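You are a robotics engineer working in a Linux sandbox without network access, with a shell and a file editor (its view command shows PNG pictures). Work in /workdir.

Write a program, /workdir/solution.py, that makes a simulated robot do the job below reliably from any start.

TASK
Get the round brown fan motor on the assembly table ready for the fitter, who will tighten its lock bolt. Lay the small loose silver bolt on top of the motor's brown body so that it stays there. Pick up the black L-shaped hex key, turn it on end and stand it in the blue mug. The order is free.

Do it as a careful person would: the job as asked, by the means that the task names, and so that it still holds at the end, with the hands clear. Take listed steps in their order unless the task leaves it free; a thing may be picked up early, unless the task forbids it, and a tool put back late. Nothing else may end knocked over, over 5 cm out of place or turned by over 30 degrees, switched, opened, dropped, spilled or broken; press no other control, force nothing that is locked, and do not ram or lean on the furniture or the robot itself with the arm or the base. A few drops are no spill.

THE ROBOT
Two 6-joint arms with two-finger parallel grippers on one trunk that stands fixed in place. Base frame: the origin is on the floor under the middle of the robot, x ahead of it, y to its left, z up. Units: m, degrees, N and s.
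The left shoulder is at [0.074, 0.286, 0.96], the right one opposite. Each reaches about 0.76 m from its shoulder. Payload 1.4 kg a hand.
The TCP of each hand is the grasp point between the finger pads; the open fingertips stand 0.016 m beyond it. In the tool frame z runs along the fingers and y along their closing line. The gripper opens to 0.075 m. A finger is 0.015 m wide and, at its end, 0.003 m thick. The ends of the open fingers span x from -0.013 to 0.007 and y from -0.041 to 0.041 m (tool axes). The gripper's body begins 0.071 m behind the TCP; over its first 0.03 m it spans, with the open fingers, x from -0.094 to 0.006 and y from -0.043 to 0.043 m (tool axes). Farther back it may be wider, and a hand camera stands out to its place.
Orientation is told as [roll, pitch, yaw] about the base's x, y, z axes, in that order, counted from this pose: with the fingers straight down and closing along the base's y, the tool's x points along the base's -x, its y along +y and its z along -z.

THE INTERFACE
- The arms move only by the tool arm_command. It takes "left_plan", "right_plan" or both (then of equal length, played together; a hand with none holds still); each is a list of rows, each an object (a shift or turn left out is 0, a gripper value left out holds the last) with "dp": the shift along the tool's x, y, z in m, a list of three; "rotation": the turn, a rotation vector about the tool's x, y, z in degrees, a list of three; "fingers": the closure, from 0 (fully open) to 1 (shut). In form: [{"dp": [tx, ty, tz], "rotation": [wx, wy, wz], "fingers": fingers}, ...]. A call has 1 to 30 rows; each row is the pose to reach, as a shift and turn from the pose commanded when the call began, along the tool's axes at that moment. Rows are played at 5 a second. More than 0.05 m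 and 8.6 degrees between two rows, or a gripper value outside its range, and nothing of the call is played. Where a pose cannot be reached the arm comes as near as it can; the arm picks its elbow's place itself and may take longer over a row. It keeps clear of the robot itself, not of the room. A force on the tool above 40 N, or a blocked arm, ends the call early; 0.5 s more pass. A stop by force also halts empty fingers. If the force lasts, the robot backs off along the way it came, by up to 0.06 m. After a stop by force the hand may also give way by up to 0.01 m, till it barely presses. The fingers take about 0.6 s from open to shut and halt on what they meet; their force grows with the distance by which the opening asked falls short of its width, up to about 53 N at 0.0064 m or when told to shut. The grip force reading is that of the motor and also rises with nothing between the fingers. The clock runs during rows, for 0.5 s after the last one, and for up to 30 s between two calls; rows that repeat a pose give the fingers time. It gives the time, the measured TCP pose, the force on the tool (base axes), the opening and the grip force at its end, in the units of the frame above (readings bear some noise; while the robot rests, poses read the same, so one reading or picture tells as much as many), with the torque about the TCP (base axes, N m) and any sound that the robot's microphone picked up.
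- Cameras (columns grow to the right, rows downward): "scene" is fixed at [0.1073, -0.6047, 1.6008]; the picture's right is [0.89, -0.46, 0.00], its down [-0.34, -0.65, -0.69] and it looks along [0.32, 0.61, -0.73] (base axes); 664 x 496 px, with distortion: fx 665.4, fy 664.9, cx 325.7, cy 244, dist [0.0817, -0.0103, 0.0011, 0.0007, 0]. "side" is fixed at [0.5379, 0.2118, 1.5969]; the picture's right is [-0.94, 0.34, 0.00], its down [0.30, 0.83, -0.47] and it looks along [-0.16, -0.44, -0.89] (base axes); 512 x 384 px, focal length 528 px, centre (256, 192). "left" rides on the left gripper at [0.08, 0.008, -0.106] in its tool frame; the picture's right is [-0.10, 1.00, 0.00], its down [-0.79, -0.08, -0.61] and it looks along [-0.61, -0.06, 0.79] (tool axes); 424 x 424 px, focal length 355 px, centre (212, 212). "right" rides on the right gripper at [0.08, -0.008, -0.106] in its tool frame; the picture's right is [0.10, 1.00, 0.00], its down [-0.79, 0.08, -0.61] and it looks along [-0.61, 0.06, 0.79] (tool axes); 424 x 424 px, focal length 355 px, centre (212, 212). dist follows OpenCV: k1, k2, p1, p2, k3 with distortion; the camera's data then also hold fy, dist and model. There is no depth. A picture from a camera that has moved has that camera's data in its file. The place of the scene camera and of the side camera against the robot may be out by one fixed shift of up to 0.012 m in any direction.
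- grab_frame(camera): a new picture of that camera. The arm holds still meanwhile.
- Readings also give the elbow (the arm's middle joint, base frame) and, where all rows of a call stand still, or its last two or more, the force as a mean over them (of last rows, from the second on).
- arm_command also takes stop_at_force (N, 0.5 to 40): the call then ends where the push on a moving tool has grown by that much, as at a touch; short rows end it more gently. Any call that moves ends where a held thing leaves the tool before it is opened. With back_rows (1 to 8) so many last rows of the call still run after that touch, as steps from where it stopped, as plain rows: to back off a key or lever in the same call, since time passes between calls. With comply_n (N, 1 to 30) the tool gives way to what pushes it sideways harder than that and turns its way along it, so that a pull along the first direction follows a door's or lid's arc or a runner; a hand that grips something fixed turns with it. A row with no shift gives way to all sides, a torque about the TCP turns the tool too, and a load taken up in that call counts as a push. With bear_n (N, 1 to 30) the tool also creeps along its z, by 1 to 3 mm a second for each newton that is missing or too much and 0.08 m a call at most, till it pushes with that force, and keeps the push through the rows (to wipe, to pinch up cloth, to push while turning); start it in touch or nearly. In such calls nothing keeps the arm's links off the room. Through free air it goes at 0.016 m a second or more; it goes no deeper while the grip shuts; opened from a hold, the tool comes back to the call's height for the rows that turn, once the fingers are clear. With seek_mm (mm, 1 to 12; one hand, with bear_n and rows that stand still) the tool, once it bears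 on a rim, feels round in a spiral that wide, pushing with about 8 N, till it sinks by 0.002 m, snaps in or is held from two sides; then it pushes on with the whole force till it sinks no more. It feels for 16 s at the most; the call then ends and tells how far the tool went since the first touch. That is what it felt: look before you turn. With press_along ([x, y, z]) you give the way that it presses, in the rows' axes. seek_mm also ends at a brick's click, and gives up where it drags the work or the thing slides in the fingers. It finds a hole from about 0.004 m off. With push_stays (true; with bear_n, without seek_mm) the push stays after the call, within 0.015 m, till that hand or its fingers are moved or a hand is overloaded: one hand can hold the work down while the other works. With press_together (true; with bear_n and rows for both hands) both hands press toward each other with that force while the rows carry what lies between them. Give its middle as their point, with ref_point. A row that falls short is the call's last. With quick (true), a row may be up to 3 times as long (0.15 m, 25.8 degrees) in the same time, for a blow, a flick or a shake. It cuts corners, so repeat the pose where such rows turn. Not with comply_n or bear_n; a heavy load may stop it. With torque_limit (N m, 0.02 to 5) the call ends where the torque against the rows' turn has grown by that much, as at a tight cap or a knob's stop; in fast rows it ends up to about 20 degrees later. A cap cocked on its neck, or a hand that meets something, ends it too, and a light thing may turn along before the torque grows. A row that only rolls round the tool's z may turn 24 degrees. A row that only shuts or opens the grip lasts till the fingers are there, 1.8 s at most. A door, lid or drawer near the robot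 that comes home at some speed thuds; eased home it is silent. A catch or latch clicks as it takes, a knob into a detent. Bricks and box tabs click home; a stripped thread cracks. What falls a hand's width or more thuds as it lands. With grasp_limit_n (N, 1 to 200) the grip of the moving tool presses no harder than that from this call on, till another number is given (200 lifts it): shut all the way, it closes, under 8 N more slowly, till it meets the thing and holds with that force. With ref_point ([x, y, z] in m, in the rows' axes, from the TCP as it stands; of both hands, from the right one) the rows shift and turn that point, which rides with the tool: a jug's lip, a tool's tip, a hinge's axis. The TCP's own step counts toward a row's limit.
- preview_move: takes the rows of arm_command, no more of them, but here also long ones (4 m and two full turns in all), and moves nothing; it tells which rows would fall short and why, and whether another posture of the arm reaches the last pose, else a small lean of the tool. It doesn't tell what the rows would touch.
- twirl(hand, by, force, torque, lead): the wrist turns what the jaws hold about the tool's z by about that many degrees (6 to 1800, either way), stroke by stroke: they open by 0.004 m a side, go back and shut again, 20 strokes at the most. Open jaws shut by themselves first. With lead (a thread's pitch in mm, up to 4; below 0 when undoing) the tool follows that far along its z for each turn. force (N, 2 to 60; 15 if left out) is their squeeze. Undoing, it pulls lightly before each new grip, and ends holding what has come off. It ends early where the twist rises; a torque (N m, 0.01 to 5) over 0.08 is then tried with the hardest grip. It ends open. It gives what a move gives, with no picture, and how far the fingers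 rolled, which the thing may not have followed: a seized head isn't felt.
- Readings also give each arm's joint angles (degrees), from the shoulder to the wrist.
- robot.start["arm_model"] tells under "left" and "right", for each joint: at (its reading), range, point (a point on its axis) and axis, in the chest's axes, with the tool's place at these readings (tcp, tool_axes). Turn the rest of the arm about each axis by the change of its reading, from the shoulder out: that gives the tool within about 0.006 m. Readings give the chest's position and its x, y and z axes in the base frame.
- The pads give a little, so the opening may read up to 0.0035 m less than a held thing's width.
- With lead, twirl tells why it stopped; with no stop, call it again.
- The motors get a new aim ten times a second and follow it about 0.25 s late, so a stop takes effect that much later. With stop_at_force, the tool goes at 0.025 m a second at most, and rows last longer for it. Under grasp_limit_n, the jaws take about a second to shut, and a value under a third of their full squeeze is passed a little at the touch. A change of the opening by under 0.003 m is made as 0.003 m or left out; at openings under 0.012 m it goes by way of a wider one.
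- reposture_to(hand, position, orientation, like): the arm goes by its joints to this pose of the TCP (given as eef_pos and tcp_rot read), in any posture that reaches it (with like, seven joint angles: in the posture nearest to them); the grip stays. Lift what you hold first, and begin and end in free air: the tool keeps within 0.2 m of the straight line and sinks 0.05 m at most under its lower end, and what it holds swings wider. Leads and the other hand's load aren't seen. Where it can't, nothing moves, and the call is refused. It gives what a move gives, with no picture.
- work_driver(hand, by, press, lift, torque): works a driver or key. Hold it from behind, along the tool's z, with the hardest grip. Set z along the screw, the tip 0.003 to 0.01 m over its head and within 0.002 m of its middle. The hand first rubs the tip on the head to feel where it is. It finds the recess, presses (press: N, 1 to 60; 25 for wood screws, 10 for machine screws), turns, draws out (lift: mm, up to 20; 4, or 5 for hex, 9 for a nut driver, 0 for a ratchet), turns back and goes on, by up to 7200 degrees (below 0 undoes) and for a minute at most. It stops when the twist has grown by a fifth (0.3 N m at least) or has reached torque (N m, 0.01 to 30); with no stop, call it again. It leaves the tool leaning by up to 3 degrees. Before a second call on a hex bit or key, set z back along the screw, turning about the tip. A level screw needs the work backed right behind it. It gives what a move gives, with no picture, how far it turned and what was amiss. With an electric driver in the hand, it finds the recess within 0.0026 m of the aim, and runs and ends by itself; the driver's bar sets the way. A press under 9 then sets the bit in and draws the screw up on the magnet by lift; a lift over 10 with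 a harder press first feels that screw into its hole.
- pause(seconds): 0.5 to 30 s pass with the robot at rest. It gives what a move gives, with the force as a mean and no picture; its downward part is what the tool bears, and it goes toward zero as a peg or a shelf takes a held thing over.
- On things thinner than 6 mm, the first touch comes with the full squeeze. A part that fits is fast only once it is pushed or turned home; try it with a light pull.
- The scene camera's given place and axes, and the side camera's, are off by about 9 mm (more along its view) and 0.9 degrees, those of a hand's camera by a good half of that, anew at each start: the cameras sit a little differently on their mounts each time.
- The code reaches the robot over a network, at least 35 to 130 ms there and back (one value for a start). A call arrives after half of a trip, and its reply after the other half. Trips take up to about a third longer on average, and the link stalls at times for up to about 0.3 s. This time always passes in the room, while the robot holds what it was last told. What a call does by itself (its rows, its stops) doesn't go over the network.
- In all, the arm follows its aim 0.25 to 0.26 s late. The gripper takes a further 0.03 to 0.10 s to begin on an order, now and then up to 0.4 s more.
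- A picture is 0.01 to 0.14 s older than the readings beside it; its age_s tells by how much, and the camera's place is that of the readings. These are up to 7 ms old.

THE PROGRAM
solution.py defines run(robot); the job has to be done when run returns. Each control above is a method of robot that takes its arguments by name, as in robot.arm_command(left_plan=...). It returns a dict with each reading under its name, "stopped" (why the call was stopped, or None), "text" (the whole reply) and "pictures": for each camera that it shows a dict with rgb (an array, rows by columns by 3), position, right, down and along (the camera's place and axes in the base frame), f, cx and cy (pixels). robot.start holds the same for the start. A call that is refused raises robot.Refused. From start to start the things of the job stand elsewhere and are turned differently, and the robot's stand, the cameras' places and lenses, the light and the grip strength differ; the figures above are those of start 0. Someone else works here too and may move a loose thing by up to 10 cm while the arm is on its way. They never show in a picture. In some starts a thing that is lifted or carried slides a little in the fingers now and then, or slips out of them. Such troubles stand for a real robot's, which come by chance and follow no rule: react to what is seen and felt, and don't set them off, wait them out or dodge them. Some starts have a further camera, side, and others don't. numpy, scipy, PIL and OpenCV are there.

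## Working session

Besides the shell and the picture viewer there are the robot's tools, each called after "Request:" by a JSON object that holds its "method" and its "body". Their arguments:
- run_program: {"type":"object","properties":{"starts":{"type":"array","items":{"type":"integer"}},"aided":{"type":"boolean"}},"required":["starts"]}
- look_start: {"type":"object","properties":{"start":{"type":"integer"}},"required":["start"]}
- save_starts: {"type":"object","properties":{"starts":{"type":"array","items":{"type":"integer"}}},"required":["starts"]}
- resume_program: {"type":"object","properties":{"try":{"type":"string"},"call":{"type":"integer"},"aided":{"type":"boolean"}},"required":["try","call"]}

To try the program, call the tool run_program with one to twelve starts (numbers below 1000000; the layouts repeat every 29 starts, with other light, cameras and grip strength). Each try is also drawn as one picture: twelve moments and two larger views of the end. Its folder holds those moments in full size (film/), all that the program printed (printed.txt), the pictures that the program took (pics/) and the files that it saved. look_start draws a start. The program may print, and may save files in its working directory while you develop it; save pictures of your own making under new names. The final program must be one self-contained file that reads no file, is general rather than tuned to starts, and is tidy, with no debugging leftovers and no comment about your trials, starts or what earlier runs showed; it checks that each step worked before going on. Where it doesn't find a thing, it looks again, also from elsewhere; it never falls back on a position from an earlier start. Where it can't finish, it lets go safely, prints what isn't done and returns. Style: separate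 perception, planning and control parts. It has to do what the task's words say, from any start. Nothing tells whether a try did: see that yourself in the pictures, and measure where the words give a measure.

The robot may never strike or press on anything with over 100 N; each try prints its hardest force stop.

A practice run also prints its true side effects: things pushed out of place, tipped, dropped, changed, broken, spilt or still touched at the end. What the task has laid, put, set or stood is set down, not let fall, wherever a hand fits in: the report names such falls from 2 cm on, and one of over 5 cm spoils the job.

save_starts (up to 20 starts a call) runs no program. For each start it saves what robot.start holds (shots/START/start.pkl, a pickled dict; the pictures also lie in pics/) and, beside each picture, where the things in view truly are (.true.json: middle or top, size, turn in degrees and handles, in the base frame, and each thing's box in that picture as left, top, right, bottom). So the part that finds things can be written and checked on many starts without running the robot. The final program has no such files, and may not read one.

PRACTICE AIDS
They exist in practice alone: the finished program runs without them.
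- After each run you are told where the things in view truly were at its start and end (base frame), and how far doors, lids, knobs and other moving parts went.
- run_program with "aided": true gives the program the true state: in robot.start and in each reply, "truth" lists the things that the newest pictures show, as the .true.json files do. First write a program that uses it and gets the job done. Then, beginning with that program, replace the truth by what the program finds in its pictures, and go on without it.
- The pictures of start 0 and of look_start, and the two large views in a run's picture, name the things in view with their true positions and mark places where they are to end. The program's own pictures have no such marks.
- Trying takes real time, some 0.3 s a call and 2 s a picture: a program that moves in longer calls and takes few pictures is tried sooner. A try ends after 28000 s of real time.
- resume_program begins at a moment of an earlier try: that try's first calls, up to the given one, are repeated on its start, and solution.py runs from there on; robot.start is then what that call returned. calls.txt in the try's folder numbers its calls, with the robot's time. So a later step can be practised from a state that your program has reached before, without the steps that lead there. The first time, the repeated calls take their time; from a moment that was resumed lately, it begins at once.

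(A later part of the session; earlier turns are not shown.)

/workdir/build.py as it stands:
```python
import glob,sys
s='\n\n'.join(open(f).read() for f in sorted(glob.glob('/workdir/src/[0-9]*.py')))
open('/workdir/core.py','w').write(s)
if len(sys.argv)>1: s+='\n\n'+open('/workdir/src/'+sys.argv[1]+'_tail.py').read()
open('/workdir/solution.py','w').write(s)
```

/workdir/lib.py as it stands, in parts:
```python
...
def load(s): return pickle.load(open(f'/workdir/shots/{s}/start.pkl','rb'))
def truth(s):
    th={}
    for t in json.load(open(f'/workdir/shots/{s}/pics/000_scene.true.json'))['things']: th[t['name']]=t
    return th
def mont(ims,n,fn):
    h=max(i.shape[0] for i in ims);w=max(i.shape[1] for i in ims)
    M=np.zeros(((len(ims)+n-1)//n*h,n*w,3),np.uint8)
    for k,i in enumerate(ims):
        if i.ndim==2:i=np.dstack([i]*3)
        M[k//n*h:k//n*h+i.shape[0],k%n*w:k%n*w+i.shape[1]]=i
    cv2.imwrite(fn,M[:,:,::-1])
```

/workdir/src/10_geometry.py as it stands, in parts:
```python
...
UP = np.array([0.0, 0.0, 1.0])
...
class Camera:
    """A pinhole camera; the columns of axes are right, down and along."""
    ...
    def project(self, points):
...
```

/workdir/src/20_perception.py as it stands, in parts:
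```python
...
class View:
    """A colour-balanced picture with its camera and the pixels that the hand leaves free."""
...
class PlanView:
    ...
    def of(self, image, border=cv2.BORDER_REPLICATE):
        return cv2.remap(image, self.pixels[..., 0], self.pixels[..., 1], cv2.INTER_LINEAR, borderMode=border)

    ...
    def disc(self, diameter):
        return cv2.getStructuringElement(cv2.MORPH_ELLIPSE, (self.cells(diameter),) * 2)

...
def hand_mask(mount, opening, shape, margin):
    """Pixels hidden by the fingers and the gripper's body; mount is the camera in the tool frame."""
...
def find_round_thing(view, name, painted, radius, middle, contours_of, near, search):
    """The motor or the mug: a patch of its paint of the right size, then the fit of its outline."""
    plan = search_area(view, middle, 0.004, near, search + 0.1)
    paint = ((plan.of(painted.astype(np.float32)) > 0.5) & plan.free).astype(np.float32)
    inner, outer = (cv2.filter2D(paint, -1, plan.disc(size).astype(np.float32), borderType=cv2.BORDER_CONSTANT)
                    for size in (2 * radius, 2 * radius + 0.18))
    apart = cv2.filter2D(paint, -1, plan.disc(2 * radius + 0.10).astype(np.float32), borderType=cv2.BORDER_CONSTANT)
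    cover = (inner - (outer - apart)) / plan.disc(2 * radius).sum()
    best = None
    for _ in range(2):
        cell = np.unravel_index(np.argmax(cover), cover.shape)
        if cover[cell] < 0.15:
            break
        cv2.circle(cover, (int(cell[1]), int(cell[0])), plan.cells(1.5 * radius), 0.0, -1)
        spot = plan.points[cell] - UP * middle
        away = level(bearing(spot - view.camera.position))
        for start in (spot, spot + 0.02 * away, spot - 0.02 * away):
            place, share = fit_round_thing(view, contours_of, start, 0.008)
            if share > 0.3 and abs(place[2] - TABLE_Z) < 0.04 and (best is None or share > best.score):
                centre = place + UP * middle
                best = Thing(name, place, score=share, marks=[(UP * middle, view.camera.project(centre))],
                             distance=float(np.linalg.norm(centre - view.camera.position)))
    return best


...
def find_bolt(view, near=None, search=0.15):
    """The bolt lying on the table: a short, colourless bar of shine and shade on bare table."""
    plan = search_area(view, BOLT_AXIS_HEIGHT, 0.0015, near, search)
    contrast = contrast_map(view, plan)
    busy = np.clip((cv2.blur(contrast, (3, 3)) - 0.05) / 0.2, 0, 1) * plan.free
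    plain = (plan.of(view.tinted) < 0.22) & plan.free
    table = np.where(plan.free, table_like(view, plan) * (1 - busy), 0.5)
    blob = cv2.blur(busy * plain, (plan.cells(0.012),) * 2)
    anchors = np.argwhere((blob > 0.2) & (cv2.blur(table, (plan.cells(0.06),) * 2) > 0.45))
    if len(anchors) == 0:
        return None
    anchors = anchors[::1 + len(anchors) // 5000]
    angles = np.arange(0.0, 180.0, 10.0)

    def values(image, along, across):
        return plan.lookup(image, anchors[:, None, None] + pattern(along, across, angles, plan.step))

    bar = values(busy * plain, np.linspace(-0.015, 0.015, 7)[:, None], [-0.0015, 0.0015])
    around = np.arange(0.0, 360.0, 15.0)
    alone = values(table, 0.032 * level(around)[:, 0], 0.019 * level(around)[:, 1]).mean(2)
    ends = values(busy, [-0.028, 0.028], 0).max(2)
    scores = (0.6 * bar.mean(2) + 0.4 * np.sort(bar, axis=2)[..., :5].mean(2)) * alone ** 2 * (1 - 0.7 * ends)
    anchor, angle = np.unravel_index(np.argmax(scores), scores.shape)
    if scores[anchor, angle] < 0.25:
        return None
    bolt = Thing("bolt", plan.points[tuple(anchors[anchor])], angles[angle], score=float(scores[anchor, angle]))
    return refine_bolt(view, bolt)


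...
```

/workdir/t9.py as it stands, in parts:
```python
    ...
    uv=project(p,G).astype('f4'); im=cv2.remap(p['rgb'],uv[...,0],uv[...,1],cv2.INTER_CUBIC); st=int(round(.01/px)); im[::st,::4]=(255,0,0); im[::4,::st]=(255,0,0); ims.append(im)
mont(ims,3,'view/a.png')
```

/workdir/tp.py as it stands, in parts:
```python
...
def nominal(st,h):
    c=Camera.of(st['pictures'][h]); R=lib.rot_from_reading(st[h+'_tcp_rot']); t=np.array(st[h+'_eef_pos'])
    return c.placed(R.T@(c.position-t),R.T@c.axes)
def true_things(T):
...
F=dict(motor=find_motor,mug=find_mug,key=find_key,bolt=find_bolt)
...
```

```bash
cd /workdir; python3 - <<'E'
import re
s=open('src/20_perception.py').read()
s=s.replace("""    ends = values(busy, [-0.028, 0.028], 0).max(2)
    scores = (0.6 * bar.mean(2) + 0.4 * np.sort(bar, axis=2)[..., :5].mean(2)) * alone ** 2 * (1 - 0.7 * ends)
""","""    ends = values(cv2.dilate(cv2.blur(busy, (3, 3)), plan.disc(0.011)), [-0.031, 0.031], 0).max(2)
    black = values(plan.of(view.light) < 0.42 * np.median(plan.of(view.light)[table > 0.9]), along, 0).mean(2)
    scores = ((0.6 * bar.mean(2) + 0.4 * np.sort(bar, axis=2)[..., :5].mean(2))
              * alone ** 2 * (1 - 0.6 * ends) * (1 - 0.6 * black ** 2))
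""").replace("""    bar = values(busy * plain, np.linspace(-0.015, 0.015, 7)[:, None], [-0.0015, 0.0015])
""","""    along = np.linspace(-0.015, 0.015, 7)
    bar = values(busy * plain, along[:, None], [-0.0015, 0.0015])
""").replace("if cover[cell] < 0.15:","if cover[cell] < 0.06:")
open('src/20_perception.py','w').write(s)
E
python3 build.py; python3 tp.py mug,bolt | cut -c1-1500; cat > tv.py <<'E'
from tp import *
ims=[]
for a in sys.argv[2:]:
    s=int(a[:-2]); c={'sc':'scene','si':'side','le':'left','ri':'right'}[a[-2:]]; st=lib.load(s); p=st['pictures'][c]; T=true_things(lib.truth(s))
    hid=hand_mask(nominal(st,c),.075,p['rgb'].shape[:2],18) if c in('left','right') else None
    v=View(p['rgb'],Camera.of(p),hid); im=np.clip(v.colour*(0.6+.4*v.free[...,None]),0,255).astype('u1'); r=F[sys.argv[1]](v)
    u=v.camera.project(T[sys.argv[1]][0]+UP*.02)
    if r is not None: u=v.camera.project(r.place); cv2.circle(im,tuple(u.astype(int)),2,(255,0,0),-1)
    im=cv2.getRectSubPix(im,(200,200),tuple(map(float,u))); cv2.putText(im,a,(3,15),0,.5,(255,255,0),1); ims.append(im)
lib.mont(ims,8,'view/a.png')
E
python3 tv.py mug 0si 1ri 1le 2si 5sc 6sc 7si 8sc 10si 19le 20sc 21ri 23sc 26le 26si 28si
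```

```text
mug ok 94 pct 5/50/95 of gap,dz,score,dyaw [[0.004, 0.017, 0.037], [-0.004, 0.003, 0.013], [0.333, 0.598, 0.889], [0.0, 0.0, 0.0]] flips 0 
  miss 0si 1ri 1le 2si 5sc 8sc 10si 19le 20sc 21ri 23sc 26le 26si 28si 58le 59ri 59le 3002le 4003le 
  BAD 
bolt ok 69 pct 5/50/95 of gap,dz,score,dyaw [[0.004, 0.015, 0.033], [0.004, 0.004, 0.004], [0.537, 0.91, 0.999], [0.0, 2.0, 108.6]] flips 4 
  miss 14ri 
  BAD 0sc:0.72@0.68,0.44 0le:0.62@0.36,-0.06 0si:0.88@0.37,-0.06 1le:0.60@0.40,-0.03 1si:0.72@0.39,0.01 2le:0.58@0.64,0.12 2si:0.65@0.61,0.12 3le:0.51@0.53,0.02 3si:0.71@0.64,0.38 4sc:0.69@0.44,-0.10 4ri:0.68@0.43,-0.05 4le:0.40@0.36,-0.06 4si:0.83@0.45,-0.06 5ri:0.30@0.33,-0.53 5le:0.63@0.40,0.02 6le:0.49@0.63,0.17 7sc:0.64@0.46,0.01 7le:0.55@0.66,0.13 7si:0.68@0.45,0.01 8le:0.27@0.56,0.28 8si:0.82@0.35,0.00 9sc:0.76@0.38,-0.01 9le:0.40@0.33,-0.08 9si:0.79@0.39,-0.02 10le:0.31@0.66,0.25 10si:0.74@0.67,-0.03 11ri:0.43@0.38,-0.07 11le:0.36@0.30,-0.03 12le:0.64@0.37,-0.07 13le:0.67@0.36,0.17 13si:0.66@0.63,0.14 14sc:0.68@0.36,0.18 14le:0.64@0.37,0.18 14si:0.67@0.37,0.20 15ri:0.61@0.36,-0.06 15le:0.46@0.40,-0.12 16le:0.81@0.52,0.14 16si:0.62@0.52,0.14 17le:0.78@0.41,0.08 17si:0.91@0.40,0.09 18le:0.64@0.33,0.22 19sc:0.63@0.46,0.19 19le:0.49@0.47,0.13 19si:0.82@0.44,0.19 20le:0.66@0.38,0.08 21sc:0.78@0.30,0.33 21le:0.64@0.30,0.33 22sc:0.76@0.48,0.08 22le:0.68@0.45,0.07 23le:0.62@0.37,0.10 24le:0.85@0.30,0.22 25le:0.61@0.55,0.03 25si:0.80@0.56,0.11 26sc:0.70@0.48,0.18 26le:0.62@0.48,0.20 26si:0.62@0.49,0.20 27le:0.65@0.37,0.14 28le:0.63@0.58,0.16 28si:0.67@0.45,-0.04 29le:0.64@0.36,-0.06 29si:0.69@0.38,-0.07 30le:0.62@0.40,-0.04 30si:0.51@0.64,0.08 31le:0.51@0.63,0.09 58le:0.65@0.36,-0.06 58si:0.87@0.37,-0.06 59le:0.51@0.40,-0.03 1000le:0.67@0.37,0.18 1000si:0.65@0.37,0.18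 2001le:0.25@0.28,0.28 2001si:0.83@0.36,-0.05 3002ri:0.64@0.36,-0.06 3002le:0.61@0.37,-0.05 3002si:0.61@0.39,-0
s per call 0.09252181500196457
tips 52
```

View /workdir/view/a.png

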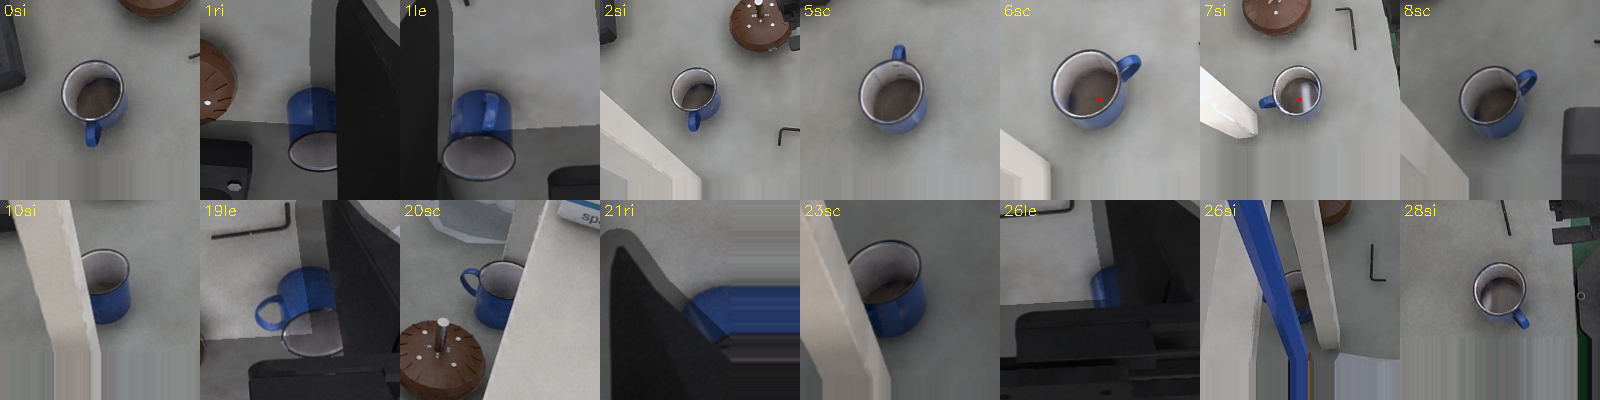

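```bash
cd /workdir && ls -la && wc -l src/* && cat src/00_head.py src/10_geometry.py
```

```text
total 208
drwxr-xr-x  9 agent agent  4096 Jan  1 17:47 .
drwxr-xr-x 22 root  root   4096 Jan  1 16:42 ..
drwxr-xr-x  2 agent agent  4096 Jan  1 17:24 __pycache__
-rw-r--r--  1 agent agent   261 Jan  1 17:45 build.py
-rw-r--r--  1 agent agent 22495 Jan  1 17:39 cal1.pkl
-rw-r--r--  1 agent agent  4268 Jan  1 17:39 cal1.py
-rw-r--r--  1 agent agent  2113 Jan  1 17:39 cal2.py
-rw-r--r--  1 agent agent  1075 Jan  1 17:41 cal3.py
-rw-r--r--  1 agent agent 30748 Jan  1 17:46 core.py
-rw-r--r--  1 agent agent  1342 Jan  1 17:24 dev.py
-rw-r--r--  1 agent agent  3126 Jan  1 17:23 lib.py
-rw-r--r--  1 agent agent   577 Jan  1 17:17 mont.py
drwxr-xr-x  2 agent agent  4096 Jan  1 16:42 pics
drwxr-xr-x  5 agent agent  4096 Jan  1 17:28 runs
drwxr-xr-x 42 agent agent  4096 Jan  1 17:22 shots
-rw-r--r--  1 agent agent   615 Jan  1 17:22 show_truth.py
-rw-r--r--  1 agent agent 30748 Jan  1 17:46 solution.py
drwxr-xr-x  2 agent agent  4096 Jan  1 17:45 src
drwxr-xr-x  3 agent agent  4096 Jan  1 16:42 start0
-rw-r--r--  1 agent agent  1606 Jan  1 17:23 t1.py
-rw-r--r--  1 agent agent   888 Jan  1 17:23 t2.py
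-rw-r--r--  1 agent agent   446 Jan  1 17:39 t3.py
-rw-r--r--  1 agent agent   485 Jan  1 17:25 t4.py
-rw-r--r--  1 agent agent  1157 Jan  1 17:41 t5.py
-rw-r--r--  1 agent agent  1448 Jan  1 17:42 t6.py
-rw-r--r--  1 agent agent  2138 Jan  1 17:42 t7.py
-rw-r--r--  1 agent agent   451 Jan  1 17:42 t8.py
-rw-r--r--  1 agent agent   706 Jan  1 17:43 t9.py
-rw-r--r--  1 agent agent  2107 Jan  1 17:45 tp.py
-rw-r--r--  1 agent agent   714 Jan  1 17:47 tv.py
drwxr-xr-x  2 agent agent  4096 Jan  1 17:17 view
   37 src/00_head.py
  162 src/10_geometry.py
  420 src/20_perception.py
  619 total
"""Lay the loose bolt on the fan motor and stand the hex key in the blue mug.

Parts: geometry, perception, calibration, planning, control and the job itself.
Lengths are in metres and angles in degrees; places are in the base frame.
"""
from dataclasses import dataclass, field, replace

import cv2
import numpy as np
from scipy import ndimage
from scipy.optimize import least_squares
from scipy.spatial.transform import Rotation

# ---------------------------------------------------------------------------
# Dimensions of the things, the table and the hand
# ---------------------------------------------------------------------------
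TABLE_Z = 0.78
WORK_AREA = ((0.22, 0.80), (-0.62, 0.44))       # x and y range that is searched

MOTOR_PROFILE = ((0.061, 0.009), (0.0718, 0.0303), (0.0718, 0.0335),
                 (0.0652, 0.050), (0.040, 0.060))  # (radius, height) of the body
MOTOR_RADIUS, MOTOR_HEIGHT = 0.073, 0.060
MOTOR_FLAT_RADIUS = 0.040
SHAFT_RADIUS, SHAFT_HEIGHT = 0.008, 0.115

MUG_PROFILE = ((0.037, 0.001), (0.040, 0.008), (0.0405, 0.070))
MUG_RADIUS, MUG_HEIGHT, MUG_FLOOR = 0.043, 0.080, 0.004
RIM_RADIUS, RIM_HEIGHT, RIM_BEAD = 0.0408, 0.078, 0.0022
MUG_HANDLE_REACH = 0.075

KEY_LONG, KEY_SHORT, KEY_RADIUS = 0.0922, 0.033, 0.0027   # legs from the corner
BOLT_LENGTH, BOLT_HEAD_LENGTH = 0.036, 0.006
BOLT_SHANK_RADIUS, BOLT_HEAD_RADIUS, BOLT_AXIS_HEIGHT = 0.0031, 0.0057, 0.004

FULL_OPENING = 0.075
TIP_Z, TIP_X = 0.016, (-0.004, 0.006)           # end of a finger, tool frame
TIP_HALF_THICKNESS = 0.0017
# ---------------------------------------------------------------------------
# Geometry
# ---------------------------------------------------------------------------
UP = np.array([0.0, 0.0, 1.0])
FINGERS_DOWN = np.diag([-1.0, 1.0, -1.0])


def turn(vector):
    """Rotation matrix of a rotation vector given in degrees."""
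    return cv2.Rodrigues(np.radians(np.asarray(vector, float)))[0]


def turn_of(matrix):
    """Rotation vector, in degrees, of a rotation matrix."""
    return np.degrees(Rotation.from_matrix(matrix).as_rotvec())


def level(angle):
    """Horizontal unit vector (or vectors) at this angle from the base's x."""
    angle = np.radians(angle)
    return np.stack([np.cos(angle), np.sin(angle), np.zeros_like(angle)], -1)


def bearing(vector):
    return float(np.degrees(np.arctan2(vector[1], vector[0])))


def wrap(angle):
    return (angle + 180.0) % 360.0 - 180.0


def gap(a, b):
    """Horizontal distance between two places."""
    return float(np.hypot(a[0] - b[0], a[1] - b[1]))


def tool_axes(yaw, lean):
    """Tool axes with a level closing line; with lean > 0 the fingers point towards yaw."""
    return turn([0, 0, yaw]) @ turn([0, -lean, 0]) @ FINGERS_DOWN


def ring(radius, height, count=48):
    return level(np.arange(count) * 360.0 / count) * radius + UP * height


@dataclass
class Pose:
    """A place of the TCP with the yaw and lean of the tool."""
    point: np.ndarray
    yaw: float
    lean: float

    @property
    def axes(self):
        return tool_axes(self.yaw, self.lean)

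    def shifted(self, shift):
        return Pose(self.point + shift, self.yaw, self.lean)

    def towards(self, other, share):
        return Pose(self.point + share * (other.point - self.point),
                    self.yaw + share * (other.yaw - self.yaw),
                    self.lean + share * (other.lean - self.lean))

    @staticmethod
    def carrying(tool_point, place, yaw, lean):
        """The pose that brings a point of the tool frame to a place."""
        return Pose(place - tool_axes(yaw, lean) @ tool_point, yaw, lean)


class Camera:
    """A pinhole camera; the columns of axes are right, down and along."""

    def __init__(self, position, axes, focal, centre, distortion=None):
        self.position, self.axes = position, axes
        self.focal, self.centre, self.distortion = focal, centre, distortion

    @staticmethod
    def of(picture):
        axes = np.column_stack([picture[name] for name in ("right", "down", "along")])
        return Camera(np.array(picture["position"], float), Rotation.from_matrix(axes).as_matrix(),
                      np.array([picture["f"], picture.get("fy", picture["f"])]),
                      np.array([picture["cx"], picture["cy"]]), picture.get("dist"))

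    def placed(self, position, axes):
        return Camera(position, axes, self.focal, self.centre, self.distortion)

    def depth(self, points):
        return (points - self.position) @ self.axes[:, 2]

    def project(self, points):
        local = (points - self.position) @ self.axes
        depth = np.maximum(local[..., 2], 1e-4)
        x, y = local[..., 0] / depth, local[..., 1] / depth
        if self.distortion is not None:
            k1, k2, p1, p2, k3 = self.distortion
            r = np.minimum(x * x + y * y, 1.0)
            gain = 1 + r * (k1 + r * (k2 + r * k3))
            x, y = (x * gain + 2 * p1 * x * y + p2 * (r + 2 * x * x),
                    y * gain + 2 * p2 * x * y + p1 * (r + 2 * y * y))
        return np.stack([x, y], -1) * self.focal + self.centre


class Kinematics:
    """The arm's six joints, from the model that the robot gives at the start."""
    JOINTS = [0, 1, 3, 4, 5, 6]

    def __init__(self, start, hand):
        model = start["arm_model"][hand]
        chest = np.array(start["chest position"])
        self.zero = np.array(model["at"])[self.JOINTS]
        self.low, self.high = np.array(model["range"])[self.JOINTS].T
        self.points = np.array(model["point"])[self.JOINTS] + chest
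        axes = np.array(model["axis"])[self.JOINTS]
        self.axes = axes / np.linalg.norm(axes, axis=1, keepdims=True)
        self.tcp = np.array(model["tcp"]) + chest
        self.tool = Rotation.from_matrix(np.array(model["tool_axes"]).T).as_matrix()

    def forward(self, joints):
        """TCP, tool axes, and a point and the direction of each joint's axis."""
        rotation, shift, points, axes = np.eye(3), np.zeros(3), [], []
        for point, axis, angle in zip(self.points, self.axes, joints - self.zero):
            points.append(rotation @ point + shift)
            axes.append(rotation @ axis)
            step = turn(axis * angle)
            shift = shift + rotation @ (point - step @ point)
            rotation = rotation @ step
        return rotation @ self.tcp + shift, rotation @ self.tool, np.array(points), np.array(axes)

    def jacobian(self, joints):
        """Shift (m) and turn (degrees) of the tool for a degree of each joint."""
        tcp, _, points, axes = self.forward(joints)
        return np.radians(np.cross(axes, tcp - points).T), axes.T

    def inverse(self, pose, joints=None):
        """Joint angles for a pose, searched from the given ones; None if out of reach."""
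        joints = self.guess(pose) if joints is None else joints
        goal = pose.axes
        for _ in range(25):
            tcp, tool, points, axes = self.forward(joints)
            error = np.r_[pose.point - tcp, 0.2 * cv2.Rodrigues(goal @ tool.T)[0].ravel()]
            if error @ error < 1e-7:
                return joints
            slope = np.r_[np.cross(axes, tcp - points).T, 0.2 * axes.T]
            step = np.degrees(slope.T @ np.linalg.solve(slope @ slope.T + 3e-5 * np.eye(6), error))
            joints = np.clip(joints + step * min(1.0, 25.0 / np.abs(step).max()), self.low, self.high)
        return None

    def guess(self, pose):
        swing = self.swing(pose.point)
        first = self.zero[0] + self.axes[0, 2] * (swing - self.swing(self.points[3]))
        last = self.zero[5] + np.sign(self.axes[5, 2]) * (
            pose.yaw - swing - bearing(-self.tool[:, 0]) + self.swing(self.points[3]))
        return np.clip([first, 40.0, 70.0, 45.0, 90.0, last], self.low, self.high)

    def swing(self, place):
        """Direction of a place as seen from the shoulder."""
        return bearing(place - self.points[0])

    def slack(self, joints):
        """Degrees left to the nearest joint limit; a nearly straight elbow counts as one."""
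        return float(min((joints - self.low).min(), (self.high - joints).min(), (160.0 - joints[2]) / 2))
```

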